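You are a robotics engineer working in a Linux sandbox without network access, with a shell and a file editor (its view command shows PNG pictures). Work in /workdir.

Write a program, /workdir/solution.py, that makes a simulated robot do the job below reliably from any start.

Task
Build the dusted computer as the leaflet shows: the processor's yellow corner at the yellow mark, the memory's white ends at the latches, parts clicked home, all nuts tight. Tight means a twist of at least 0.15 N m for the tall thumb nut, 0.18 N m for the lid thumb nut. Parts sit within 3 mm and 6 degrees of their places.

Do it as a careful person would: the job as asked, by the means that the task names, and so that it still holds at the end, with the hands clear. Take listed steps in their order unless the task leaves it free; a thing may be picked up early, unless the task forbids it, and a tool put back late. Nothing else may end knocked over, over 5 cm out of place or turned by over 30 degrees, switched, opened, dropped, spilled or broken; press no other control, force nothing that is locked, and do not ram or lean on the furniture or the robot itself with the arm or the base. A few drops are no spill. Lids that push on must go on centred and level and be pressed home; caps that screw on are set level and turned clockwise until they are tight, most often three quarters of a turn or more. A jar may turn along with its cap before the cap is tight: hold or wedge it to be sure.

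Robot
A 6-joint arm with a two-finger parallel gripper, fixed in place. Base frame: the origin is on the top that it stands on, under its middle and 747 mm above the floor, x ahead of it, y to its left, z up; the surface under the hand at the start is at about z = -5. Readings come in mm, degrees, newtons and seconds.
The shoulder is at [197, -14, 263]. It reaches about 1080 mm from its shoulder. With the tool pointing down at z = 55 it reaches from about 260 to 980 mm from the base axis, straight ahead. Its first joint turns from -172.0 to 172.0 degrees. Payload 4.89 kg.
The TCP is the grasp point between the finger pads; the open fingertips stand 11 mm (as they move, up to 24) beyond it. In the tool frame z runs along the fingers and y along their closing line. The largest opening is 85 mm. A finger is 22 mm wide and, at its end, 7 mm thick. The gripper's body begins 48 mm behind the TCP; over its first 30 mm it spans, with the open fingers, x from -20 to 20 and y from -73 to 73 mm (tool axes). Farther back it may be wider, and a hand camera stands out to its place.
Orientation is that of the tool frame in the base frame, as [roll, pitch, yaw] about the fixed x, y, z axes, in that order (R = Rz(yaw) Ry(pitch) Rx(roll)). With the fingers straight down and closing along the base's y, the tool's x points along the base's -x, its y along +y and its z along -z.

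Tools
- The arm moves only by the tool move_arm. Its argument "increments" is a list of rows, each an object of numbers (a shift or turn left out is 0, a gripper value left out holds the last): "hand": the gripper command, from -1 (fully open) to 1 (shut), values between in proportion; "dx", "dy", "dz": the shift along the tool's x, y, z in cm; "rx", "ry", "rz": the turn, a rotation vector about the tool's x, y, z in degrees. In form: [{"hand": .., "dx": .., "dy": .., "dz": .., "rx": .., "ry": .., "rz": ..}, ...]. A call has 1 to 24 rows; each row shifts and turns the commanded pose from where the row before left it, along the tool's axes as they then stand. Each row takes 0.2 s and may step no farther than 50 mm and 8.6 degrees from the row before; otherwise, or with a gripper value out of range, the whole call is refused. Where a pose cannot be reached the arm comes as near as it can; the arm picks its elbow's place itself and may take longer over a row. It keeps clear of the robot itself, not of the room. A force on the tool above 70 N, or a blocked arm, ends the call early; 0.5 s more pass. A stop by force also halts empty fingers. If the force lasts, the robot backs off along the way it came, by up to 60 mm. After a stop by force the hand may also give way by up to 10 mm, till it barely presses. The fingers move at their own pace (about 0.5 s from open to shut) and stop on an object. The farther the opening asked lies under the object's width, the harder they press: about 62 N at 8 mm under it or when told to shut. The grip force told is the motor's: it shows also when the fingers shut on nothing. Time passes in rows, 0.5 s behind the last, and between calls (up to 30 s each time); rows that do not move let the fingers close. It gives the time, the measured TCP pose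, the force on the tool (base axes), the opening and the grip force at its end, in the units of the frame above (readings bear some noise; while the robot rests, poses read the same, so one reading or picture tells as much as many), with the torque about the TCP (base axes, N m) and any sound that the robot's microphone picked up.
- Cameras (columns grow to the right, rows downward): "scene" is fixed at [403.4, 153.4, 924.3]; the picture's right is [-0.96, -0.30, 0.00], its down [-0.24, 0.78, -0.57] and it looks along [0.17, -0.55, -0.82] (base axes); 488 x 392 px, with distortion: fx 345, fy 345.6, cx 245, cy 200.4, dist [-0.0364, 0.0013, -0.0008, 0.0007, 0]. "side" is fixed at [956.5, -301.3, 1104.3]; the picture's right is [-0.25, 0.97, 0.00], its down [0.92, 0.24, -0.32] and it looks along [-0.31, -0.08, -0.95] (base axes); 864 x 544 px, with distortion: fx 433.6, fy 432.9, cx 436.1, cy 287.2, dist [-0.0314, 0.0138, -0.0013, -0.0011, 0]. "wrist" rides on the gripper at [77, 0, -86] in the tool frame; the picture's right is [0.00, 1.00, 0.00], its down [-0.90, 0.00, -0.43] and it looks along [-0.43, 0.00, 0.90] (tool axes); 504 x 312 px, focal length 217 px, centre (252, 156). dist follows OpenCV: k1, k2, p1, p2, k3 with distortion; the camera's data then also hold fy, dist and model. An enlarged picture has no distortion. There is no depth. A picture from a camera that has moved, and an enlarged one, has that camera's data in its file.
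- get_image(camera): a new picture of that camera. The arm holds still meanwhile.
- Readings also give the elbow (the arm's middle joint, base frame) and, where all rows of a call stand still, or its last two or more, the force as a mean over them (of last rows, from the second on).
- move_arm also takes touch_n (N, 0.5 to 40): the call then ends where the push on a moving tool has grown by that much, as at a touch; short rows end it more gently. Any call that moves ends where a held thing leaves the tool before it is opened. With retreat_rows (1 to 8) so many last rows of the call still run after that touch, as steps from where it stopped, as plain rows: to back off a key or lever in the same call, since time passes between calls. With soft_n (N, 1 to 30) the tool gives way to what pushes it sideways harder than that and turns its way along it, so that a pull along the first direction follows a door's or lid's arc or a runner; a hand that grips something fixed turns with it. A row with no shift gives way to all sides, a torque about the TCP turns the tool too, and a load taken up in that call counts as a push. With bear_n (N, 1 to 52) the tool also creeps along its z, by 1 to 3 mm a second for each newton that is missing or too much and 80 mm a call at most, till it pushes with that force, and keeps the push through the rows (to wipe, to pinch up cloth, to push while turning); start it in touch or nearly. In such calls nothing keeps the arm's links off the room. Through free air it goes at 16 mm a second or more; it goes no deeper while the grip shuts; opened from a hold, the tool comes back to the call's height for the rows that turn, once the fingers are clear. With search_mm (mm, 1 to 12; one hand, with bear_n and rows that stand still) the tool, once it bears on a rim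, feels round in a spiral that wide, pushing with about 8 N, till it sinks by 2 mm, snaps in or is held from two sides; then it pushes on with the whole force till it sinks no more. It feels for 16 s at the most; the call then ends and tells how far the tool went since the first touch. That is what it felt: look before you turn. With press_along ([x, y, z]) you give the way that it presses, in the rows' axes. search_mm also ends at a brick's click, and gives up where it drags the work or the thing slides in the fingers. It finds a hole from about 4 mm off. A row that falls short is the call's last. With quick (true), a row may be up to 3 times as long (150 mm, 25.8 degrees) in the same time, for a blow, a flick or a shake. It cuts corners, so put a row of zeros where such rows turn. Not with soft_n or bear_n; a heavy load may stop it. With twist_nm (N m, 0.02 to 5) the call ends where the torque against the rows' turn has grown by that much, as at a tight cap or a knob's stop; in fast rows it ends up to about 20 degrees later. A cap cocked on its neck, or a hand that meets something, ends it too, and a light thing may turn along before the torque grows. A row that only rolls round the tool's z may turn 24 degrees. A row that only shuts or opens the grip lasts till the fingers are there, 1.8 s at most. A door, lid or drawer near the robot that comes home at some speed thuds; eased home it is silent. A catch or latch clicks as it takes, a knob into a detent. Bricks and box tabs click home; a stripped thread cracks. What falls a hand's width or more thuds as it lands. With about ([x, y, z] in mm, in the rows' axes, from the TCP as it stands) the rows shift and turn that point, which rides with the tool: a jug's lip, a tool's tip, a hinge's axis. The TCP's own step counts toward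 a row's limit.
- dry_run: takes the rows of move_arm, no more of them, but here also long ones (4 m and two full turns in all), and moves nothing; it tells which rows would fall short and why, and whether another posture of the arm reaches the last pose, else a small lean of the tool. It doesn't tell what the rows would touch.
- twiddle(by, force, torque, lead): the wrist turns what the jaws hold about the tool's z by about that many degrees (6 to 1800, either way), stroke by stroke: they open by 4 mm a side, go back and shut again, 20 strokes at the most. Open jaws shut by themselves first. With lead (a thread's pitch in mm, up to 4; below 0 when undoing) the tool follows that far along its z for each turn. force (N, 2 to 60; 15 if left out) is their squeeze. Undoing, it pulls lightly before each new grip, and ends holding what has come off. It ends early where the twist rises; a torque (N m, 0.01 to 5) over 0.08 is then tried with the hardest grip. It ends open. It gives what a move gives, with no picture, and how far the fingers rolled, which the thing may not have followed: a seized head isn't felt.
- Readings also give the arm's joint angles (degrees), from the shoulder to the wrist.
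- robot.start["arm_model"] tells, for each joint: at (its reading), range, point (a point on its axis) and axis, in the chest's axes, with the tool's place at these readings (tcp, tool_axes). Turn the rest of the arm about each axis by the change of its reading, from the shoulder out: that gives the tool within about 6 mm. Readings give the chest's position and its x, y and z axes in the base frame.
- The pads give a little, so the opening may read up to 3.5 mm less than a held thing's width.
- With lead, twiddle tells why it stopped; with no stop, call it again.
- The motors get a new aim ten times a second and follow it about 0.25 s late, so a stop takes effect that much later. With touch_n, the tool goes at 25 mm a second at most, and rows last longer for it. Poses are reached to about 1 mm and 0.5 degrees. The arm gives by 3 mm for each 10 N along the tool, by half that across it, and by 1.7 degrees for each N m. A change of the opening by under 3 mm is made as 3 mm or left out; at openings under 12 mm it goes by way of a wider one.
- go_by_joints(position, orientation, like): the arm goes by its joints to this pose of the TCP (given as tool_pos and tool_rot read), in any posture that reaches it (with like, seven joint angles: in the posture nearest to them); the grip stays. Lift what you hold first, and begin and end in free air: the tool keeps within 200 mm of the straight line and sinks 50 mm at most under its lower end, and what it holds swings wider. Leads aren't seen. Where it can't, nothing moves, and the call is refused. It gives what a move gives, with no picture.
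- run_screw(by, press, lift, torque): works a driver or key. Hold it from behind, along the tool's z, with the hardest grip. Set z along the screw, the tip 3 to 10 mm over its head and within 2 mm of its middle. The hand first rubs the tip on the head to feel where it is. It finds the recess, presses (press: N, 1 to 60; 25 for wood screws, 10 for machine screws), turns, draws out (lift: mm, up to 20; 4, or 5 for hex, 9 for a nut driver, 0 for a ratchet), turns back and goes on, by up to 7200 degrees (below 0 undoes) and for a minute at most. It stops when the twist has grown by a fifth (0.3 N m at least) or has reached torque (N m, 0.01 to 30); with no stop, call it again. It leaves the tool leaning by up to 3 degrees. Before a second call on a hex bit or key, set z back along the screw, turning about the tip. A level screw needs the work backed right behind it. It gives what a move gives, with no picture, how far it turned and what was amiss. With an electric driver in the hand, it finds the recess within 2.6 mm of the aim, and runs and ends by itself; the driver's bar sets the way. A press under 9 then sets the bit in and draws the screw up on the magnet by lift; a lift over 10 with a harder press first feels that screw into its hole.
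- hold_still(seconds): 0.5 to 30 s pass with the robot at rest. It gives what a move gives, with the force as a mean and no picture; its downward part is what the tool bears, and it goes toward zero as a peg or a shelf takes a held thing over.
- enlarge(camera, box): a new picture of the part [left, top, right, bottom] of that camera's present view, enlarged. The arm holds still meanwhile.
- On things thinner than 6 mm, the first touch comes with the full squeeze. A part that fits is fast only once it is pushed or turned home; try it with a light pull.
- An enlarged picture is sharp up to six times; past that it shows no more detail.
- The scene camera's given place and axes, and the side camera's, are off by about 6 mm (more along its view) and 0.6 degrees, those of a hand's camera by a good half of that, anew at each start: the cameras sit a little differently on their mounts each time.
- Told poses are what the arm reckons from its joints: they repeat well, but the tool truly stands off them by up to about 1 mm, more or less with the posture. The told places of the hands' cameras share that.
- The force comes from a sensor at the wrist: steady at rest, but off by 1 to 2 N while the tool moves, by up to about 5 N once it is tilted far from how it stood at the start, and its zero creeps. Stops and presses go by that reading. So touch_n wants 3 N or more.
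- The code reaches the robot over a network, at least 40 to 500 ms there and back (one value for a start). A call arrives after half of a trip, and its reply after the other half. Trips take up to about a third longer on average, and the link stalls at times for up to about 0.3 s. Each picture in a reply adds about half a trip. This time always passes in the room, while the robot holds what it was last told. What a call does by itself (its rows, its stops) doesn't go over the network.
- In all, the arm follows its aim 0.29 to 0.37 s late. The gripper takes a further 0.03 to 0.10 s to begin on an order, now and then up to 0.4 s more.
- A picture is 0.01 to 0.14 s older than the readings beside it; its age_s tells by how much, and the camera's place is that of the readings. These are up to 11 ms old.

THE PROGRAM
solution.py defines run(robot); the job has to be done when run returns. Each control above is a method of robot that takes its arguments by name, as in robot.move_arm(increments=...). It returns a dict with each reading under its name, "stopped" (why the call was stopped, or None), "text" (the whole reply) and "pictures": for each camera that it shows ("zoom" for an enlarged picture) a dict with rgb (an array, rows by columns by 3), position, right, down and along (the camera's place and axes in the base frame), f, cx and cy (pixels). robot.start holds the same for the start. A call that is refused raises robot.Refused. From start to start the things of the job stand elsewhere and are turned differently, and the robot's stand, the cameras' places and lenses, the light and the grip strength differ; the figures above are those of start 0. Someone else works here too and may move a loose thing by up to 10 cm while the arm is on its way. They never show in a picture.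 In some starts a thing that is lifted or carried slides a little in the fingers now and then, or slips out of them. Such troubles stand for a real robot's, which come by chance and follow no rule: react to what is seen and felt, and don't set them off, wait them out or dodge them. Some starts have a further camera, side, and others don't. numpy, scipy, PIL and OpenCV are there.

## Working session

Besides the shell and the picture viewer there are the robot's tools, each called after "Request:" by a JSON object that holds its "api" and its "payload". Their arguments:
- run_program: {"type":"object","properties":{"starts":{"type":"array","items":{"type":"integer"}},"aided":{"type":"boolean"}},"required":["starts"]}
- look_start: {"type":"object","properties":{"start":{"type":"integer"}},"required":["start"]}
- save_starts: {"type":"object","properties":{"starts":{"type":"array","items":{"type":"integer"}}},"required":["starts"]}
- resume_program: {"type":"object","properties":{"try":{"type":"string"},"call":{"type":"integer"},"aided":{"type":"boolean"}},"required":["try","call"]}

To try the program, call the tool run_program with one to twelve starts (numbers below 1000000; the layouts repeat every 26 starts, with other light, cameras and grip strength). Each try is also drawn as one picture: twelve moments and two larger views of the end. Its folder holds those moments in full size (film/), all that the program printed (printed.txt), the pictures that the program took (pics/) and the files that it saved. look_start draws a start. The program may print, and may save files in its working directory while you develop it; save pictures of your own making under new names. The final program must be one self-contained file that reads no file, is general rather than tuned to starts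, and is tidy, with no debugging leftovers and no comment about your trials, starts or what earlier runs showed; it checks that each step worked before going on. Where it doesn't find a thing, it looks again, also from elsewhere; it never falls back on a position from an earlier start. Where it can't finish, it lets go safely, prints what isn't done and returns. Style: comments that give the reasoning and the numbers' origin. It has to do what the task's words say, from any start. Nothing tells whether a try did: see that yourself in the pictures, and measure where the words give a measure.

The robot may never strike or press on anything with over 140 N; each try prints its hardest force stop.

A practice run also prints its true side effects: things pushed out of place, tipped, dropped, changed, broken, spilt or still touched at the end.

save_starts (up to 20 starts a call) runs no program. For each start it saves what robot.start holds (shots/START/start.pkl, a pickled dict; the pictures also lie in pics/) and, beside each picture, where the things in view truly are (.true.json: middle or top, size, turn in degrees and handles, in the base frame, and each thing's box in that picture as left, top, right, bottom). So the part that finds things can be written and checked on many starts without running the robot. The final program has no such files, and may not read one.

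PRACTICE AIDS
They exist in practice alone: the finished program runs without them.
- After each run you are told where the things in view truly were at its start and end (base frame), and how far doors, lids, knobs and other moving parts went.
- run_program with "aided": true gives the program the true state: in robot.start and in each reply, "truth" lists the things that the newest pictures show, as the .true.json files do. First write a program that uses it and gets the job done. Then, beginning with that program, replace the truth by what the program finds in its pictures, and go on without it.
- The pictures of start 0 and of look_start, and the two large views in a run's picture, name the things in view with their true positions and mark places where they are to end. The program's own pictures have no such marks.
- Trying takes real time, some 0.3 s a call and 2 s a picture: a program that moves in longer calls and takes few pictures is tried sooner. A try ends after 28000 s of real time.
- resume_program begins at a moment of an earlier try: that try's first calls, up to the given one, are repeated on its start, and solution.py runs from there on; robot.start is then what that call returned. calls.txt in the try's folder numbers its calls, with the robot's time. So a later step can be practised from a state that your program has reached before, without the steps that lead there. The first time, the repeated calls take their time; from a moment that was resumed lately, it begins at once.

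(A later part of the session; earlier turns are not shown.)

```bash
cd /workdir && cat src/60_arm.py src/70_bench.py
```

```text
# --------------------------------------------------------------------- arm

class Trouble(Exception):
    """A step did not work."""


class Slip(Trouble):
    """The held thing has left the jaws."""


class Hopeless(Trouble):
    """Trying again would not help."""


MOST_ROWS, ROW_MM, ROW_DEGREES = 24, 45, 8  # within move_arm's limits
GIVE = np.array([0.15, 0.15, 0.28])  # mm by which the arm yields to each newton, sideways and upward


def straight(start, goal, pace):
    """Poses along a straight line, pace mm apart."""
    distance, angle = apart(start, goal)
    count = int(np.ceil(max(distance / pace, angle / min(ROW_DEGREES, pace / 2)) - 1e-6))
    return [blend(start, goal, (k + 1) / count) for k in range(count)]


class Arm:
    """The robot's controls in terms of poses, and its latest readings."""

    def __init__(self, robot):
        self.robot = robot
        self.kinematics = Kinematics(robot.start)
        self.held_width = 0.0
        self.snapped = False  # stays set from the sound of a part going home till it is cleared
        self.rest()
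        self.aim = self.tool  # where the arm is told to be, as far as that is known
        picture = robot.get_image(camera="wrist")["pictures"]["wrist"]
        self.size, self.focal = np.array(picture["rgb"].shape[1::-1]), picture["f"]
        self.told_lens = inv(self.tool) @ camera_pose(picture)
        self.mount = Mount()

    def _note(self, reply):
        self.reply = reply
        self.tool = pose(Rotation.from_euler("xyz", reply["tool_rot"], degrees=True).as_matrix(), reply["tool_pos"])
        self.opening, self.force = reply["grip_width"], np.array(reply["ft_force"])
        self.stopped, self.twist = reply["stopped"], reply["ft_torque"][2]
        self.snapped |= any(line.startswith("heard") and ("snap" in line or "click" in line)
                            for line in reply["text"].splitlines())

    def call(self, control, **arguments):
        try:
            self._note(getattr(self.robot, control)(**arguments))
        except self.robot.Refused as refusal:
            raise Trouble(f"a move was refused ({refusal})") from None
        DEV.call(self, control, arguments)
        # The jaws may close a little and still hold: on a nut's flats, or on the processor's cap.
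        if self.opening < max(self.held_width - 6, self.held_width / 2) and self.held_width:
            self.held_width, self.aim = 0.0, self.tool
            raise Slip("it slipped out of the fingers")

    def rest(self):
        self.call("hold_still", seconds=0.5)

    @property
    def lens(self):
        """The hand camera's true pose in the tool frame."""
        return self.told_lens @ self.mount.error

    def follow(self, poses, **options):
        """Run through poses, one row each; False if the move was stopped or fell short."""
        while poses:
            poses = straight(self.aim, poses[0], ROW_MM)[:-1] + poses
            leg, poses = [self.aim, *poses[:MOST_ROWS]], poses[MOST_ROWS:]
            steps = [to_twist(inv(a) @ b) * (0.1, 0.1, 0.1, 1, 1, 1) for a, b in itertools.pairwise(leg)]
            rows = [dict(zip(("dx", "dy", "dz", "rx", "ry", "rz"), step.tolist())) for step in steps]
            self.call("move_arm", increments=rows, **options)
            miss = apart(leg[-1], self.tool)[0]
            if self.stopped or miss > 8:
                self.aim = self.tool
                return False
            # A small miss is mostly chance; making up for all of it would only add to the next one.
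            self.aim = blend(leg[-1], self.tool, 0.35 if miss < 1.5 else 1)
        return True

    def line(self, goal, pace=20, **options):
        """Go straight to a pose by pace mm a row."""
        return self.follow(straight(self.aim, goal, pace), **options)

    def rise(self, height, pace=20, **options):
        return self.line(shift(z=height) @ self.aim, pace, **options)

    def settle(self, goal, distance=0.35, angle=0.3):
        """Come down on a pose afresh till the miss is small: the arm ignores steps under a millimetre."""
        force = self.force
        for _ in range(8):
            miss = goal[:3, 3] - self.tool[:3, 3]
            askew = apart(self.tool, goal)[1] > angle
            if norm(miss * (1, 1, 0.5)) < distance and not askew or norm(self.force - force) > 3:
                return
            self.follow([shift(z=2) @ goal @ turn(Z, 1.2 * askew), goal, goal])

    def bear(self, force):
        """Push straight down with a force for a while, yielding to the side load that the arm's bending makes."""
        step = self.tool[:3, :3].T @ (GIVE * self.force * (0.1, 0.1, 0))
        rows = [dict(zip(("dx", "dy", "dz"), step.tolist()))] + [{"dz": 0.0}] * 4
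        self.call("move_arm", increments=rows, bear_n=force, press_along=(-self.tool[2, :3]).tolist())
        self.aim = self.tool

    def wipe(self, way, force):
        """Move by a level shift while pushing straight down with a force."""
        step = self.tool[:3, :3].T @ way / 30
        self.call("move_arm", increments=[dict(zip(("dx", "dy", "dz"), step.tolist()))] * 3,
                  bear_n=force, press_along=(-self.tool[2, :3]).tolist())
        self.aim = self.tool

    def ease(self):
        """Take the push off, or the bent arm would spring on when the jaws open."""
        for _ in range(4):
            if norm(self.force) > 4.5:
                self.line(shift(*GIVE * self.force) @ self.aim, 3)
                self.aim = self.tool

    def roll(self, step, count, **options):
        """Turn the tool about its own axis, clockwise as seen from above."""
        self.call("move_arm", increments=[{"rz": float(step)}] * count, **options)
        self.aim = self.tool

    def jaws(self, opening):
        self.held_width = 0.0
        if abs(opening - self.opening) > 1:
            self.call("move_arm", increments=[{"hand": float(np.clip(1 - 2 * opening / OPEN, -1, 1))}])

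    def grip(self, width):
        """Shut the jaws on something of a width; if they find something else, open them again and give False."""
        opening = self.opening
        self.jaws(0)
        if -3.5 < self.opening - width < 1.5:
            self.held_width = self.opening
        else:
            self.jaws(opening)
        return self.held_width > 0

    def picture(self, zoom=1, corner=(0, 0), tiles=(1, 1)):
        """A view from the hand's camera, put together from enlarged tiles that begin at a corner."""
        whole = picture = self.robot.get_image(camera="wrist")["pictures"]["wrist"]
        if zoom > 1:
            width, height = self.size
            rgb = np.zeros((tiles[1] * height, tiles[0] * width, 3), np.uint8)
            for i, j in np.ndindex(*tiles):
                box = np.r_[corner, corner] + np.array([i, j, i + 1, j + 1]) * np.r_[self.size, self.size] // zoom
                tile = self.robot.enlarge(camera="wrist", box=box.tolist())["pictures"]["zoom"]
                # Each tile has its own exposure; the whole picture tells how to even that out.
                gain = whole["rgb"][box[1]:box[3], box[0]:box[2]].mean() / max(tile["rgb"].mean(), 1)
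                rgb[j * height:, i * width:][:height, :width] = np.clip(gain * tile["rgb"] + 0.5, 0, 255)
                if i == j == 0:
                    picture = dict(tile, rgb=rgb)
        # The arm still creeps when a move reports, so the picture tells its pose better.
        self.tool = camera_pose(picture) @ inv(self.told_lens)
        return View(picture, self.mount, [(hand_shape(self.opening), self.tool)])

    def close_up(self, points, most_tiles=4):
        """The most enlarged view that shows the points in so many tiles."""
        local = apply(inv(self.tool @ self.lens), points)
        pixels = np.clip(self.size / 2 + self.focal * local[:, :2] / np.maximum(local[:, 2:], 1), 0, self.size)
        for zoom in (6, 4, 3, 2, 1):
            tile = self.size // zoom
            tiles = np.clip(np.ceil(np.ptp(pixels, axis=0) / tile), 1, zoom).astype(int)
            if tiles.prod() <= most_tiles:
                corner = np.clip((pixels.min(0) + pixels.max(0) - tiles * tile) / 2, 0, self.size - tiles * tile)
                return self.picture(zoom, corner.astype(int), tiles)

# ------------------------------------------------------------------- bench

TRAVEL_MARGIN = 20  # mm that the arm keeps from everything on its way
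UNSEEN_HEIGHT = 40  # of a loose part, which someone may have put anywhere
MOST_BEND = 157.5  # of the elbow; beyond it the wrist meets the shoulder
LEAST_GAP = 0.3  # between the fingers and what lies beside a part
NO_WAY = (np.inf, None, None)
EASY_REACH = (340, 900)  # from the first joint


def first(entry):
    return entry[0]


def leaning_cost(tool):
    return angle_between(tool[:3, 2], -Z) ** 2 / 60


class Bench:
    """Where things are, and how the arm gets about among them."""

    def __init__(self, arm):
        self.arm = arm
        self.frame = Thing("frame", frame_shape())
        self.holder = Thing("holder", holder_shape())
        self.parts = kit(self.frame, self.holder)
        self.leaflet = Thing("leaflet", leaflet_shape(), bulk=leaflet_bulk())
        self.walls = [(stand_shape(), UPRIGHT)]  # these have their margins built in
        self.height = -5.0  # of the mat, as the task tells it, till it has been measured
        self.mat = None  # its pose and half its size
        self.held, self.in_hand = None, None
        self.mishaps = []  # tool poses at which a step has failed

    def standing(self, without):
        things = (self.frame, self.holder, self.leaflet, *self.parts)
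        return [t for t in things if not t.missing and t is not self.held and t not in without]

    def obstacles(self, *without):
        """The shapes and poses of what is in the arm's way."""
        return [(t.bulk, t.T) for t in self.standing(without)]

    def screens(self, *without):
        """The same for what is in the camera's way, which the lid's pane is not."""
        return [(t.shape if t.shape.solids else t.bulk, t.T) for t in self.standing(without)]

    def load(self, thing):
        """A thing and all that it carries."""
        return [thing, *(t for part in self.parts if part.on is thing for t in self.load(part))]

    def move(self, thing, T):
        """Note a new pose for a thing, and for all that it carries."""
        for part in self.load(thing)[1:]:
            part.T = T @ inv(thing.T) @ part.T
        thing.T, thing.missing = T, False

    def carrier(self, part):
        """The frame or the holder if a part lies on it, else None."""
        for base in (self.frame, self.holder):
            if (abs(apply(inv(base.T), part.middle)) < base.corners()[-1])[:2].all():
                return base
        return None

    def clearance(self, tool, opening, obstacles, load=None, floor=0):
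        """The least gap between the robot, with a load's points (tool frame), and the table or the obstacles."""
        solution = self.arm.kinematics.solve(tool)
        if solution is None or solution[1] < 3 or solution[0][3] > MOST_BEND:
            return -np.inf
        balls = hand_balls(round(opening))
        if load is not None:
            balls = np.vstack([balls, np.c_[load, np.zeros(len(load))]])
        # The links are known less well than the hand, so they count as 10 mm thicker.
        links = [np.c_[np.linspace(a, b, 2 + int(norm(b - a) / 40)), np.full(2 + int(norm(b - a) / 40), radius + 10)]
                 for a, b, radius in solution[2]]
        balls = np.vstack([np.c_[apply(tool, balls[:, :3]), balls[:, 3]], *links])
        if any((wall.distance(apply(inv(T), balls[:, :3])) < balls[:, 3]).any() for wall, T in self.walls):
            return -np.inf
        gaps = balls[:, 2] - self.height - floor
        for shape, T in obstacles:
            local = apply(inv(T), balls[:, :3])
            if (norm(local) - balls[:, 3]).min() < shape.extent + 2 * TRAVEL_MARGIN:
                gaps = np.minimum(gaps, shape.distance(local))
        return (gaps - balls[:, 3]).min()

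    def is_free(self, tool, margin=TRAVEL_MARGIN):
        load = apply(self.in_hand, self.held.shape.points[::3]) if self.held else None
        return self.clearance(tool, self.arm.opening, self.obstacles(), load, UNSEEN_HEIGHT) > margin

    def free_above(self, tool):
        """The nearest free pose above a pose; at the end of its reach the arm has to draw in as it rises."""
        inward = unit((self.arm.kinematics.root - tool[:3, 3]) * (1, 1, 0))
        tools = (shift(*rise * way) @ tool for way in (Z, Z + inward / 2) for rise in range(0, 350, 10))
        return next((T for T in tools if self.is_free(T, TRAVEL_MARGIN + 5)), tool)

    def route(self, start, goal):
        """Rows from one free pose to another: straight in the joints, with the arm raised as need be."""
        kinematics = self.arm.kinematics
        ends = [kinematics.solve(T) for T in (start, goal)]
        if None in ends:
            return None
        begin, end = ends[0][0], ends[1][0]
        # The wrist makes up for the shoulder and the elbow, so that the tool keeps its lean.
        raisings = [-np.array([0, shoulder, 0, elbow, shoulder + elbow, 0, 0])
                    for shoulder, elbow in ((0, 0), (8, 0), (0, 14), (16, 0), (26, 0), (0, 30), (40, 0))]
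        for up, down in sorted(itertools.product(raisings, repeat=2), key=lambda pair: -np.sum(pair)):
            rows = []
            for a, b in itertools.pairwise((begin, begin + up, end + down, end)):
                for count in itertools.count(int(abs(b - a).max() / ROW_DEGREES + 0.999)):
                    leg = [kinematics.tool_at(joints) for joints in np.linspace(a, b, count + 1)]
                    if all(np.less(apart(*pair), (ROW_MM, ROW_DEGREES)).all() for pair in itertools.pairwise(leg)):
                        break
                rows += leg[1:]
            if all(self.is_free(T) for T in rows):
                return rows
        return None

    def travel(self, goal):
        """Up into free air, across, and down to a pose."""
        start, end = self.free_above(self.arm.aim), self.free_above(goal)
        rows = self.route(start, end)
        if rows is None:
            raise Trouble("there is no free way for the arm")
        rows = [self.arm.aim, *straight(self.arm.aim, start, 25), *rows]
        if not (self.arm.follow(rows[1:]) and self.arm.follow(straight(end, goal, 10), touch_n=6)):
            reached = np.argmin([sum(apart(self.arm.tool, T)) for T in rows])
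            self.arm.line(rows[max(reached - 1, 0)])
            raise Trouble("the arm was stopped on its way")

    def effort(self, tool, start=None):
        """The largest turn of a joint on the way to a pose."""
        here, there = map(self.arm.kinematics.solve, (self.arm.tool if start is None else start, tool))
        return abs(here[0] - there[0]).max() if here and there else np.inf

    def awkwardness(self, part, tool, opening):
        """What speaks against having the hand at a part with a tool pose: infinite if it cannot get there."""
        obstacles, tightness, strain = self.obstacles(part), 0, 0
        for rise in (2.5, 9, 25, 60):
            gap = self.clearance(shift(z=rise) @ tool, opening, obstacles)
            if gap < LEAST_GAP:
                return np.inf
            joints, spare, _ = self.arm.kinematics.solve(shift(z=rise) @ tool)
            tightness += 1.5 * max(0, min(rise, 8) - gap) ** 1.5 + 50 * (gap < 1.5)
            strain = max(strain, max(0, 20 - spare, 3 * (joints[3] - 150)) + max(0, abs(joints[6]) - 150) / 2)
        mishaps = sum(np.less(apart(tool, mishap), (15, 20)).all() for mishap in self.mishaps)
        return tightness + strain + leaning_cost(tool) + 40 * mishaps

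    def picks(self, part, choice, T, rest=UPRIGHT):
        """Six grips, turned differently, for taking a part from a pose to a rest, as (cost, grip), best first."""
        def least_cost(grip):
            return grip.cost + leaning_cost(T @ grip.T) + leaning_cost(rest @ grip.T)

        picks = []
        for grip in sorted(choice, key=least_cost):
            alike = [pick for pick in picks if apart(grip.coming, pick[1].coming)[1] < 4]
            if least_cost(grip) < min(map(first, alike + picks[5:]), default=np.inf) - 2:
                cost = grip.cost + self.awkwardness(part, T @ grip.coming, grip.opening) + leaning_cost(rest @ grip.T)
                if cost < min(map(first, alike), default=np.inf):
                    picks = sorted([(cost, grip), *(pick for pick in picks if pick not in alike)], key=first)[:6]
        return [(cost - leaning_cost(rest @ grip.T), grip) for cost, grip in picks]

    def ways(self, part, T, picks, seats):
        """All (cost, grip, seat) for taking a part from a pose to one of some seats."""
        ways = [(cost + self.awkwardness(part, seat.pose @ grip.T, grip.opening)
                 + self.effort(seat.pose @ grip.T, T @ grip.coming) / 20, grip, seat)
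                for (cost, grip), seat in itertools.product(picks, seats)]
        return [way for way in ways if way[0] < np.inf]

    def direct_way(self, part, T):
        """The best way to build a part in from a pose, or NO_WAY."""
        if T[2, 2] < 0.8:
            return NO_WAY
        return min(self.ways(part, T, self.picks(part, part.grips, T), part.seats), key=first, default=NO_WAY)

    def inland(self, points):
        """How far each point is inside the mat's rim."""
        T, half = self.mat
        return (half - abs(apply(inv(T), points)[:, :2])).min(1)

    def room(self, part, points):
        """How far each point is from other things and from the mat's rim."""
        gaps = [shape.distance(apply(inv(T), points)) for shape, T in self.obstacles(part) + self.walls]
        return np.min([self.inland(points), *gaps], axis=0)

    def stretch(self, points):
        """How far points are out of easy reach."""
        distance = norm((points - self.arm.kinematics.root)[..., :2])
        return abs(distance - np.clip(distance, *EASY_REACH))

    def free_spots(self, part, near):
        """Places on the mat in easy reach, roomy ones near a point first."""
        spots = lattice(*[np.arange(-600, 600, 20)] * 2, (0,)) + (*self.frame.T[:2, 3], self.height)
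        spots = spots[self.stretch(spots) == 0]
        room, chosen = self.room(part, spots), []
        for k in np.argsort(norm(spots - near) / 15 - np.minimum(room, 75)):
            if room[k] > 25 and len(chosen) < 12 and all(norm(spots[k] - spot) > 50 for spot in chosen):
                chosen.append(spots[k])
        return chosen

    def ways_down(self, part, T, picks, rest):
        """Ways to put a part down in a rest, roughly the best first."""
        if part.berth is not None and rest is UPRIGHT:
            yield from sorted(self.ways(part, T, picks, [part.berth, part.berth.turned(180)]), key=first)
        elif picks:
            spots = self.free_spots(part, T[:3, 3])
            for some in (spots[:2], spots[2:6], spots[6:]):
                poses = [flat(*spot, heading) @ rest for spot in some for heading in range(0, 360, 30)]
                seats = [Seat(None, P, 0) for P in poses if self.room(part, apply(P, part.shape.points[::9])).min() > 8]
                yield from sorted(self.ways(part, T, picks, seats), key=first)

    def way_round(self, part, T, may_shift=True, cramped=False):
        """The best way to put a part down in a handier rest, or else a handier place, or NO_WAY."""
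        for rest in part.rests[:part.rank(T) + may_shift]:
            depth = part.berth.depth if part.berth is not None and rest is UPRIGHT else 0
            picks, tried = self.picks(part, part.fetching_grips(T, rest, depth, cramped), T, rest), set()
            for cost, grip, seat in self.ways_down(part, T, picks, rest):
                if seat not in tried and len(tried) < 40:
                    tried.add(seat)
                    if (tips_over(rest) or self.direct_way(part, seat.pose) is not NO_WAY
                            or self.way_round(part, seat.pose, False) is not NO_WAY):
                        return cost, grip, seat
        return NO_WAY

    def way(self, part, T):
        """The best next step with a part from a pose: to build it in, or else to put it down better."""
        way = self.direct_way(part, T)
        return self.way_round(part, T) if way is NO_WAY else way

    def touches(self, part):
        """Tool poses that put the shut fingertips on top of a part, as (cost, point touched, tool)."""
        points, normals = part.shape.skin(300)
        top, touches, tried = normals @ part.T[2, :3] > 0.7, [], []
        for point, normal in zip(points[top], normals[top]):
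            brink = part.shape.distance(point + 7 * np.cross(normal, [X, -X, Y, -Y, Z, -Z])).max()
            point = apply(part.T, point)
            if brink < 4 and all(norm(point - other) > part.shape.extent / 4 for other in tried):
                tried.append(point)
                turns = [(bearing(self.frame.T[:3, 0]) + heading, 0) for heading in range(0, 360, 45)]
                turns += [(bearing(point - self.arm.kinematics.root), lean) for lean in (20, 40, 55)]
                tools = [flat(*point, heading) @ turn(X, 180) @ turn(Y, lean)
                         @ shift(x=HALF_PAD * (lean > 0), z=-fingertip(0)) for heading, lean in turns]
                touches += [(5 * brink + self.awkwardness(part, tool, 0), point, tool) for tool in tools
                            if self.clearance(shift(z=8) @ tool, 0, [(part.shape, part.T)]) > 1]
        return [touch for touch in touches if touch[0] < np.inf]

    def way_out(self, part):
        """How to draw a part that cannot be gripped to a roomier or nearer place: a tool pose on it, and a shift."""
        obstacles, points, pulls = self.obstacles(part), apply(part.T, part.shape.points), []

        def gap(pull):
            return min(shape.distance(apply(inv(T), points + pull)).min() for shape, T in obstacles)

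        least_gap = np.clip(gap(0), -2, 0) - 1.5  # since a fit may be sunk a little into what it lies on
        for heading in range(0, 360, 30):
            for length in range(10, 250, 10):
                pull = length * (self.frame.T @ turn(Z, heading))[:3, 0]
                if gap(pull) < least_gap or self.inland([part.middle + pull]) < min(10, self.inland([part.middle])):
                    break
                if length % 30 == 0:
                    next_cost = min(self.way(part, shift(*pull) @ part.lie)[0], 400)
                    pulls.append((next_cost + self.stretch(part.middle + pull) - min(gap(pull), 40) + length / 2, pull))
        DEV.log("pulls", sorted((round(c), *np.round(self.frame.T[:3, :2].T @ p)) for c, p in pulls)[:6])
        touches = self.touches(part)
        for _, pull in sorted(pulls, key=first):
            # A part follows straight if it is drawn by a point ahead of its middle.
            ahead = part.middle + part.shape.extent / 3 * unit(pull)
            for _, _, tool in sorted(touches, key=lambda touch: touch[0] + norm(touch[1] - ahead) / 2)[:40]:
                if all(self.clearance(shift(z=2) @ T, 0, obstacles) > 1 for T in straight(tool, shift(*pull) @ tool, 10)):
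                    return tool, pull
        raise Trouble("the hand cannot get at it")
```

```bash
cd /workdir && cat src/75_eyes.py src/35_search.py
```

```text
# -------------------------------------------------------------------- eyes

SURE, LIKELY = 0.7, 0.5  # merits of a sighting; look-alikes reach about 0.5
NEAR, FAR = 120, 240  # how far round a place a search goes; someone may move a thing by 100 mm
SURVEY_HEIGHT = 540  # of the camera: the whole mat is in view and the hand is well above the leaflet


class Astray(Trouble):
    """A thing is not where it was thought to be."""

    def __init__(self, thing):
        super().__init__(f"the {thing.name} was not where it should be")
        self.thing = thing


class Eyes:
    """Finding things with the cameras."""

    def __init__(self, bench):
        self.bench, self.arm = bench, bench.arm

    def tool_for(self, eye, heading, lean):
        """The tool pose that puts the camera at a place; at a lean of 25 it looks straight down."""
        return flat(*eye, heading) @ turn(X, 180) @ turn(Y, lean) @ shift(*-self.arm.lens[:3, 3])

    def sightings(self, thing, view, middle, radius, most=6):
        """A thing's fits in a view, as it usually rests on the plane through a middle."""
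        fits = sightings(view, thing.shape, thing.usual, thing.period if thing.usual is UPRIGHT else 360,
                         middle, radius, self.bench.screens(*self.bench.load(thing)), most)
        twins = [t.middle for t in self.bench.parts if t is not thing and t.name == thing.name and not t.missing]
        return [fit for fit in fits if all(norm(apply(fit.T, thing.corners().mean(0)) - twin) > 15 for twin in twins)]

    def surveys(self, places):
        """Panoramas from high above each place, looking four ways."""
        root = self.arm.kinematics.root[:2]
        for place in places:
            way = place[:2] - root
            eye = (*(root + way * np.clip(norm(way), 450, 620) / norm(way)), SURVEY_HEIGHT)
            tools = [self.tool_for(eye, bearing(way) + heading, 20) for heading in (20, 100, 190, 280)]
            tools = [tool for tool in tools if self.bench.is_free(tool)]
            while tools:
                tools.sort(key=self.bench.effort)
                self.bench.travel(tools.pop(0))
                view = self.arm.picture(3, tiles=(3, 3))
                DEV.keep("survey", [view])
                yield view

    def find(self, things, views):
        """Go through views, and add more, till all the things have been seen for sure."""
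        best = {thing: Fit(None, 0, 0) for thing in things}
        for thing in things:
            thing.missing = True
        for view in itertools.chain(list(views), self.surveys(self.lookouts())):
            for thing in things:
                if thing.missing:
                    middle = (*self.bench.frame.T[:2, 3], self.bench.height)
                    best[thing] = best_of([best[thing], *self.sightings(thing, view, middle, 680)])
                    if best[thing].merit > SURE:
                        self.bench.move(thing, best[thing].T)
                        views += [view] * (view not in views)
            if not any(thing.missing for thing in things):
                break
        for thing in things:
            if best[thing].T is not None:  # even a poor sighting tells where to look first
                thing.T, thing.missing = best[thing].T, best[thing].merit < LIKELY
            DEV.seen("find", thing, best[thing])

    def find_frame(self):
        """The fixed cameras tell roughly where the frame is; the hand's camera makes sure."""
        frame, hints = self.bench.frame, []
        middle = (*self.arm.kinematics.root[:2], self.bench.height)
        self.arm.line(shift(z=SURVEY_HEIGHT - 110 - self.arm.tool[2, 3]) @ self.arm.tool)
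        for camera in self.arm.robot.start["pictures"]:
            view = View(self.arm.robot.get_image(camera=camera)["pictures"][camera], Mount())
            hints += self.sightings(frame, view, middle, 950)[:1]
        places = [fit.T[:3, 3] for fit in sorted(hints, key=lambda fit: -fit.merit) if fit.merit > 0.1]
        DEV.log("hints", [(fit.merit, fit.T[:2, 3]) for fit in hints])
        for view in self.surveys(places + [self.arm.tool[:3, 3]]):
            fit = best_of(self.sightings(frame, view, middle, 950))
            if fit.merit > LIKELY - 0.1:
                self.bench.move(frame, level(fit_edges([view], frame.shape, fit.T, (8, 8, 12, 0.3, 0.3, 2), 4).T))
                self.bench.height = frame.T[2, 3]
                beside = view.project(1.12 * frame.shape.surround["not dark"], frame.T)
                self.arm.mount.mat = np.median(sample(view.rgb, beside), axis=0)
                red, blue, *_ = np.median(sample(view.hues, view.project(frame.shape.spots["dark"], frame.T)), axis=0)
                self.arm.mount.cast = np.float32([red + 0.08, 0, blue - 0.07])  # the base is a slightly bluish grey
                DEV.seen("find", frame, fit)
                return
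        raise Trouble("the frame is nowhere to be seen")

    def circle(self, points):
        """Views of some points from all sides, or as nearly so as the arm gets."""
        bench, middle, views = self.bench, points.mean(0), []
        outward = bearing(middle - self.arm.kinematics.root)
        for heading, lean in ((320, 25), (280, -5), (220, 45), (180, 0), (100, 40), (80, 0), (30, 5)):
            for tip, distance, share in itertools.product((0, -15, 15, -30, -45), (270, 330, 400), (1, 0.5, 0)):
                tool = self.tool_for((0, 0, 0), heading, 15 + share * (lean - 15))
                tool = flat(*middle, outward) @ turn(Y, tip) @ tool
                tool = shift(*-distance * (tool @ self.arm.lens @ turn(X, 8))[:3, 2]) @ tool
                if bench.is_free(tool, 2 * TRAVEL_MARGIN):
                    bench.travel(tool)
                    views.append(self.arm.close_up(points))
                    if bench.held:
                        views[-1].blinds.append((bench.held.shape, self.arm.tool @ bench.in_hand))
                    break
        return views

    def calibrate(self):
        """Fit the camera's mounting error and the frame's pose to views of the frame from all sides."""
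        bench, frame = self.bench, self.bench.frame
        views = self.circle(apply(frame.T, frame.corners(8) * (1, 1, 0.5)))
        for reach in (16, 8, 4):
            fit = fit_edges(views, frame.shape, frame.T, (10, 10, 10, 0.05, 0.05, 2), reach, mount=self.arm.mount)
            frame.T = level(fit.T)
        DEV.keep("calib", views)
        DEV.seen("calib", frame, fit, len(views), to_twist(self.arm.mount.error))
        if fit.support < 0.7 or len(views) < 4:
            raise Trouble("the views of the frame do not agree")
        bench.height = frame.T[2, 3]

    def lookouts(self):
        """Places from above which the table can be searched."""
        T, half = self.bench.mat
        return sorted((apply(T, (*(0.7 * half * corner), 0)) for corner in (*CORNERS, (0, 0))), key=norm)

    def get_bearings(self):
        """Find everything on the table."""
        bench = self.bench
        self.find_frame()
        views = list(self.surveys([bench.frame.T[:3, 3]]))
        self.map_mat(views)
        fixtures = [bench.holder, bench.leaflet]
        self.find(fixtures, views)
        for thing in fixtures:
            if thing.missing:
                raise Trouble(f"the {thing.name} is nowhere to be seen")
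        mat, half = bench.mat
        if apply(inv(mat), bench.leaflet.T[:3, 3])[1] < 0:
            mat = mat @ turn(Z, 180)
        bench.walls.append((wall_shape(), mat @ shift(y=-half[1])))
        self.calibrate()
        self.map_mat(views)
        self.find([bench.holder, *(part for part in bench.parts if part.berth is None)], views)
        for part in bench.parts:
            if part.berth is not None:
                bench.move(part, part.berth.pose)
                part.on, part.doubt = bench.holder, part.play

    def map_mat(self, views):
        """Note the mat's outline: the patch of its colour that lies round the frame."""
        steps = np.arange(-700, 700, 4)
        cells = lattice(steps, steps, (0,)) + self.bench.frame.T[:3, 3]
        is_mat = np.any([view.inside(view.project(cells)) & (view.likeness("mat", cells) > 0.7)
                         for view in views], axis=0)
        grid = cv2.erode(is_mat.reshape(len(steps), -1).astype(np.uint8), np.ones((3, 3)))
        labels = cv2.connectedComponents(grid)[1].ravel()
        beside = labels[self.bench.frame.shape.distance(apply(inv(self.bench.frame.T), cells)) < 20]
        middle, size, heading = cv2.minAreaRect(np.float32(cells[np.isin(labels, beside[beside > 0]), :2]))
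        lengthwise = flat(*middle, self.bench.height, heading + 90 * (size[0] < size[1]))
        self.bench.mat = lengthwise, np.array([max(size), min(size)]) / 2

    def check(self, thing, views):
        """Whether views from all sides leave a thing about where it was; if they show it nudged, note that."""
        doubt = ANYHOW if thing in self.bench.parts else ON_THE_MAT
        fit = fit_edges(views, thing.shape, thing.T, doubt, 3, self.bench.screens(thing), inv(thing.rest))
        DEV.seen("check", thing, fit)
        if fit.count < len(thing.shape.points) / 2:  # too little of it shows
            return True
        # Such views are taken from afar, and agree with each other to about 2 mm.
        if fit.support > 0.6 and norm(apply(fit.T, thing.corners()) - apply(thing.T, thing.corners())).mean() > 4:
            self.note(thing, fit.T)
        return fit.support > 0.45

    def note(self, thing, T):
        bench = self.bench
        if thing not in bench.parts:
            return bench.move(thing, flat(*T[:2, 3], thing.T[2, 3], bearing(T[:3, 0])))
        # A round part's rests are told with its x upward.
        bench.move(thing, T @ turn(Z, bearing(T[2, :3])) if thing.period == ANY_TURN else T)
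        thing.built = thing.built and thing.seat_reached() is not None
        if not thing.built:
            thing.on, thing.doubt = bench.carrier(thing), AS_FOUND
        if thing.is_berthed():
            thing.T, thing.doubt = thing.berth.pose, thing.play

    def search(self, thing, views, middle, radius):
        """The best fit of a thing that may lie anyhow in views of a place."""
        bench, others = self.bench, self.bench.screens(*self.bench.load(thing))
        hunches, heights = [thing.T] * (thing.T is not None), [bench.height]
        if thing in bench.parts:
            seats = [seat for seat in (thing.seat, thing.berth) if seat]
            hunches += [shift(z=rise) @ seat.pose for seat in seats for rise in {0, seat.catch}]
            # It may lie on the board or the holder, which are equally high, or on the rim of its seat.
            heights += [bench.height + 16, thing.seat.pose[2, 3] + thing.seat.depth]
        fits = [fit for view, height in itertools.product(views[:3], heights)
                for fit in self.sightings(thing, view, (*middle[:2], height), 1.5 * radius, 3)[:1]]
        hunches += [fit.T for fit in sorted(fits, key=lambda fit: -fit.merit)[:5]]
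        top = max((apply(T, shape.points)[:, 2].max() for shape, T in others if shape.extent < 170), default=0)
        return locate(views, thing, hunches, others, bench, max(top + 10, bench.height + 60))

    def take_stock(self, middle, radius, wanted):
        """Look at a place from all sides: check all that is loose there, and search for what is missing."""
        bench, middle = self.bench, np.array([*middle[:2], self.bench.height])
        views = self.circle(middle + lattice((-radius, radius), (-radius, radius), (0, 30)))
        DEV.keep("stock", views)
        DEV.mark("stock", None)
        loose = [part for part in bench.parts if not (part.built and (part.snaps or part.pitch))]
        near = [thing for thing in (bench.frame, bench.holder, *loose) if thing is not bench.held and (
            thing is wanted or thing.T is not None and norm(thing.middle - middle) < radius + thing.shape.extent + 60)]
        for thing in near:
            if thing.missing or not self.check(thing, views):
                fit = self.search(thing, views, middle, radius)
                DEV.seen("locate", thing, fit)
                if fit.merit > (LIKELY if thing.missing else SURE):
                    self.note(thing, fit.T)
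                elif thing in bench.parts and thing.built:
                    thing.missing = False  # it is seen nowhere else, so it only shows badly

    def seek(self, thing):
        """Search for a missing thing where it was, then in a wider circle, then all over the table."""
        places = [(thing.middle, radius) for radius in (NEAR, FAR)] if thing.T is not None else []
        for middle, radius in places + [(place, FAR) for place in self.lookouts()]:
            if thing.missing:
                self.take_stock(middle, radius, thing)
        if thing.missing:
            raise Hopeless(f"the {thing.name} is nowhere to be seen")

    def frame_on(self, thing, T, margin=10, most_tiles=2):
        return self.arm.close_up(apply(T, thing.corners(margin)), most_tiles)

    def refit(self, thing, views, guess, doubt, pivot=UPRIGHT, more=()):
        """Fit a thing near a guess, and judge the fit by its edges and colours."""
        others = [*self.bench.screens(thing), *more]
        fit = fit_closely(views, thing.shape, guess, doubt, others, pivot)
        DEV.seen("refit", thing, fit, "by", to_twist(inv(guess @ pivot) @ fit.T @ pivot))
        return fit

    def look_at(self, part, views):
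        """Add a view of a lying part to views and correct its pose."""
        bench, holder = self.bench, self.bench.holder
        if part.on is holder and not views:
            fit = self.refit(holder, [self.arm.picture()], holder.T, (4, 4, 0.3, 0.02, 0.02, 2))
            if fit.support < 0.6:
                raise Astray(holder)
            bench.move(holder, fit.T)
        views.append(self.frame_on(part, part.T))
        fit = self.refit(part, views, part.T, part.doubt, inv(part.rest))
        DEV.keep("look", views, [(part, fit.T)], self.bench.screens(part))
        if fit.support < (0.6 if fit.merit > 0.3 else 0.8):
            raise Astray(part)
        part.T = fit.T

    def look_in_hand(self, view):
        """Correct how the held part sits in the hand: it can slide and swivel between the pads.

        One picture tells little of depth, so a slide is believed only if it explains more of the
        edges that run across the picture, since those are the ones that it would move.
        """
        bench, part = self.bench, self.bench.held
        guess, pads = self.arm.tool @ bench.in_hand, inv(bench.in_hand) @ shift(z=fingertip(self.arm.opening) - 5)

        def crosswise(fit):
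            _, pixels, normals = view.outline(part.shape, fit.T, bench.screens())
            contrast = view.edges_near(pixels, normals, max(2.0, 0.5 * view.scale(self.arm.tool[:3, 3])))[1]
            return np.mean([0, *(contrast[abs(normals[:, 1]) > 0.7] > FAINT_EDGE)])

        # It can be cocked between the pads only if they have closed since they took it.
        cocked = 0 if part.pitch else max(0, self.arm.held_width - self.arm.opening - 1)
        kept, *slid = (self.refit(part, [view], guess, (along, 0.3 + cocked, deep, 0.02 + cocked, swivel, 0.2), pads)
                       for along, deep, swivel in ((0.4, 0.03, 0.03), (3, 3, 0.5), (5, 5, 5)))
        best = kept if kept.support > 0.5 else Fit(guess, 0.5, 0)
        for fit in slid:
            if fit.support > best.support and crosswise(fit) > crosswise(best) + 0.1:
                best = fit
        DEV.log("in hand", [kept, *slid, best].index(best))
        bench.in_hand = inv(self.arm.tool) @ best.T

    def look_at_seat(self, seat, span, doubt):
        """Correct the held part's pose and its seat's from one picture, so that the camera's errors cancel."""
        bench, part, base = self.bench, self.bench.held, seat.base
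        around = seat.pose[:3, 3] + lattice((-span, span), (-span, span), (0,))
        view = self.arm.close_up(np.vstack([apply(self.arm.tool @ bench.in_hand, part.corners(5)), around]), 6)
        DEV.keep("seat", [view], [(part, self.arm.tool @ bench.in_hand)])
        self.look_in_hand(view)
        held = (part.shape, self.arm.tool @ bench.in_hand)
        if base is None:
            spots = seat.pose[:3, 3] + lattice(*[np.arange(-20, 21, 4)] * 2, (0,))
            spots = spots[view.sees(spots, Shape(1), UPRIGHT, [held, *bench.screens()])]
            if (view.likeness("mat", spots) < 0.1).sum() > 15:
                raise Trouble("something lies where it was to be put down")
            return
        doubts = (doubt, doubt, 0.2, 0.01, 0.01, doubt / 4)
        fit = self.refit(base, [view], base.T, doubts, shift(*seat.T[:3, 3]), [held])
        DEV.keep("seat", [view], [(part, held[1]), (base, fit.T)], bench.screens(base))
        if fit.count > 80:  # else too little of it shows
            if fit.support > 0.6:
                bench.move(base, fit.T)
            elif doubt > 1:
                raise Astray(base)

    def is_seated(self, part, seat, short=0.2):
        """Whether a picture shows a part in its seat, the right way round, within half of what is allowed.

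        short is how far above its seat it may still be.
        """
        views = [self.frame_on(part, seat.pose, 15, 4)]
        seated, free = (self.refit(part, views, seat.pose, doubt)
                        for doubt in ((0.7, 0.7, short, 0.2, 0.2, 1), (3, 3, 3, 4, 4, 3)))
        DEV.keep("built", views, [(part, seated.T), (part, free.T)])
        miss = to_twist(inv(seat.pose) @ free.T) * (1, 1, 1, 1, 1, part.period != ANY_TURN)
        if free.support > seated.support + 0.06 and (norm(miss[:3]) > 1.3 + short or norm(miss[3:]) > 3):
            return False
        part.T = seated.T
        return seated.support > 0.55 and seated.merit > 0.15
# ------------------------------------------------------------------ search
# A part that has fallen may lie any way up on anything. It is found as the pose
# that best covers the colours and edges which the known things leave unexplained.

CELL = 3  # pixels
SHADING = np.float32([0.2, 0.25, 0.5])  # how much a plain surface's hues vary with the light on it
ANYHOW = (4, 4, 4, 8, 8, 8)  # how far a pose from the search may be off


class Clues:
    """What a view tells of where a shape of some colours may be, on a coarse grid of its pixels."""

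    def __init__(self, view, colours, others, table):
        self.view, self.eye, self.colours = view, view.camera[:3, 3], colours
        self.size = tuple(view.size[::-1] // CELL)
        self.pixels = CELL * (lattice(*map(range, self.size))[:, ::-1] + 0.5)
        ground = view.on_plane(self.pixels, table.height)
        shares = np.float32([np.zeros(len(ground))] + [
            share for shape, T in [*view.blinds, *others]
            for share in shape.crossings(apply(inv(T), ground), apply(inv(T), self.eye), 0)])
        self.heights = table.height + shares.max(0) * (self.eye[2] - table.height)  # nothing lower can show
        solids, hues = shares.argmax(0), sample(view.hues, self.pixels)[:, :3]
        known = np.maximum(view.likeness("mat", ground), table.inland(ground) < -35)
        for solid in np.unique(solids[solids > 0]):
            # A solid has the colour that most of its pixels have; its rim may be a cell off.
            near = cv2.dilate(np.uint8(solids == solid).reshape(self.size), np.ones((3, 3))).ravel() > 0
            beyond = (hues[near] - np.median(hues[solids == solid], axis=0)) / SHADING
            known[near] = np.maximum(known[near], np.exp(-(beyond ** 2).sum(1)))
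        like = np.array([view.likeness(colour, ground) for colour in colours])
        self.evidence = np.float32((like + like.max(0)) / 2 * (1.3 - known) - 0.3)
        self.edges = self.strange_edges(others)

    def strange_edges(self, others):
        """The edges that belong to no known thing, as complex numbers with twice their angle."""
        slopes = cv2.Sobel(self.view.tones, -1, 0, 1) - 1j * cv2.Sobel(self.view.tones, -1, 1, 0)
        edges = (slopes ** 2).sum(2) / 16
        edges /= abs(edges) + (1.5 * FAINT_EDGE) ** 2
        edges = cv2.resize(np.dstack([edges.real, edges.imag]), self.size[::-1], interpolation=cv2.INTER_AREA)
        weight = np.ones(self.size, np.float32)
        for shape, T in others:
            _, pixels, normals = self.view.outline(shape, T, others)
            half = normals[:, ::-1] * (1, -1) * shape.spacing * self.view.scale(T[:3, 3]) / 2
            cv2.polylines(weight, list(np.int32(np.stack([pixels - half, pixels + half], 1) // CELL)), False, 0.3, 2)
        return edges * weight[..., None]

    def places(self, count, heights):
        """Points between two heights that the colours suggest."""
        weights = np.maximum(cv2.GaussianBlur(self.evidence.max(0).reshape(self.size), (0, 0), 3).ravel(), 0.03) ** 2
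        picked = RANDOM.choice(len(weights), count, p=weights / weights.sum())
        return self.view.on_plane(self.pixels[picked], RANDOM.uniform(*heights, (count, 1)))

    def cells(self, points):
        """The cell of each point, and whether the point can show there."""
        pixels = self.view.project(points)
        inside = self.view.inside(pixels, CELL)
        cells = (pixels // CELL @ (1, self.size[1]) * inside).astype(int)
        return cells, inside & (points[..., 2] > self.heights[cells] - 2)

    def cover(self, points, normals, colours):
        """The evidence that each row of surface points covers."""
        cells, shows = self.cells(points)
        facing = np.maximum(normals @ unit(self.eye - points[:, 0])[..., None], 0)[..., 0]
        return (self.evidence[colours, cells] * facing * shows).mean(1)

    def trace(self, points, tangents, blur):
        """How well each row of edge points runs along the picture's edges, blurred by so many mm."""
        blur = max(0.8, blur * self.view.focal / self.eye[2] / CELL)
        edges = blur * (cv2.GaussianBlur(self.edges, (0, 0), blur) @ np.complex64([1, 1j])).ravel()
        cells, shows = self.cells(points)
        sight, along = (points - self.eye) @ self.view.camera[:3, :3], tangents @ self.view.camera[:3, :3]
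        along = (along - sight * (along / sight)[..., 2:]) @ (1, -1j, 0)
        return (np.clip((edges[cells] * along ** 2).real, 0, 0.4) * shows).mean(1)


def climb(clues, shape, turns, heights, freedom, edge_weight):
    """Likely poses of a shape, best first. They begin with some turns and climb by ever smaller random steps.

    freedom tells which of the three shifts and three turns may change.
    """
    skin, normals = shape.skin(90)
    colours = np.argmin([norm(skin[:, None] + 4 * normals[:, None] - shape.spots[colour]).min(1)
                         for colour in clues[0].colours], axis=0)
    middle, some = skin.mean(0), RANDOM.permutation(len(shape.points))[:70]
    size, brood = norm(skin - middle).mean(), 30
    places = np.vstack([clue.places(len(turns) // len(clues), heights) for clue in clues])
    for step in np.geomspace(0.6, 0.02, 30):  # radians, and shares of the shape's size
        spread, scores = turns.transpose(0, 2, 1), 0
        faces = places[:, None] + (skin - middle) @ spread, normals @ spread, colours
        edges = places[:, None] + (shape.points[some] - middle) @ spread, shape.tangents[some] @ spread
        for clue in clues:
            scores = scores + clue.cover(*faces) + (edge_weight and edge_weight * clue.trace(*edges, step * size / 4))
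        best = brood * np.arange(len(scores) // brood) + scores.reshape(-1, brood).argmax(1)
        poses, brood = [pose(turns[k], places[k]) @ shift(*-middle) for k in sorted(best, key=lambda k: -scores[k])], 8
        steps = RANDOM.normal(0, step, (len(best), brood, 6)) * np.linspace(0, 1, brood)[:, None]
        steps = (steps * freedom * (RANDOM.random(steps.shape) < 0.6)).reshape(-1, 6)
        places = np.repeat(places[best], brood, 0) + size * steps[:, :3]
        turns = Rotation.from_rotvec(steps[:, 3:]).as_matrix() @ np.repeat(turns[best], brood, 0)
    return poses


def distinct(shape, poses, most):
    """The first poses of a list whose silhouettes differ, as told by the moments of the edge points."""
    chosen = {}
    for k, T in enumerate(poses):
        points = apply(T, shape.points)
        moments = np.r_[points.mean(0), 3 * np.cov(points.T).ravel() / shape.extent]
        if len(chosen) < most and all(norm(moments - other) > 3 * len(chosen) for other in chosen.values()):
            chosen[k] = moments
    return [poses[k] for k in chosen]


def locate(views, thing, hunches, others, table, top):
    """The best fit of a thing that may lie anyhow, up to a height; hunches are poses that are worth a try."""
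    shape, centre, size = thing.shape, shift(*thing.corners().mean(0)), np.ptp(thing.corners(), axis=0)
    flips = [centre @ turn(X, over) @ turn(Z, angle) @ inv(centre) for over in (0, 180)
             for angle in range(0, thing.period, 90 if abs(size[0] - size[1]) < 2 else 180)]

    def judged(fit):
        # What floats or sinks into something is less likely, and what is mostly hidden fits by chance more easily.
        points = apply(fit.T, shape.points)
        gap = min(points[:, 2].min() - table.height, *(s.distance(apply(inv(T), points)).min() for s, T in others))
        fit.merit = (fit.support * min(1, fit.count / len(points) / len(views) / 0.45) ** 0.5
                     * (1 + 2 * colour_score(views, shape, fit.T, others)) / 3 * (1 - min(abs(gap), 4) ** 2 / 120))
        return fit

    def best_from(guesses):
        return best_of(judged(fit_edges(views, shape, guess, ANYHOW, 3, others, centre)) for guess in guesses)

    colours = [colour for colour in shape.spots if not colour.startswith("not")]
    clues, best = [Clues(view, colours, others, table) for view in views], best_from(hunches)
    count = 600 * len(views)
    for tilted, edge_weight in ((0, 1), (1, 0), (1, 1), (1, 3), (1, 0.3)):
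        if best.merit > 0.72:
            break
        turns = Rotation.random(count, RANDOM).as_matrix() if tilted else np.array([
            (turn(Z, RANDOM.uniform(0, 360)) @ thing.rests[k // 30 % len(thing.rests)])[:3, :3] for k in range(count)])
        poses = climb(clues, shape, turns, (table.height, top), (1, 1, 1, tilted, tilted, 1), edge_weight)
        fit = best_from(distinct(shape, poses, 8))
        fit = best_from(fit.T @ flip for flip in flips)
        DEV.log("round", tilted, edge_weight, fit.T, fit.support, fit.merit)
        if fit.merit > best.merit:
            best = best_of([fit, judged(fit_closely(views, shape, fit.T, ANYHOW, others, centre))])
    return best
```

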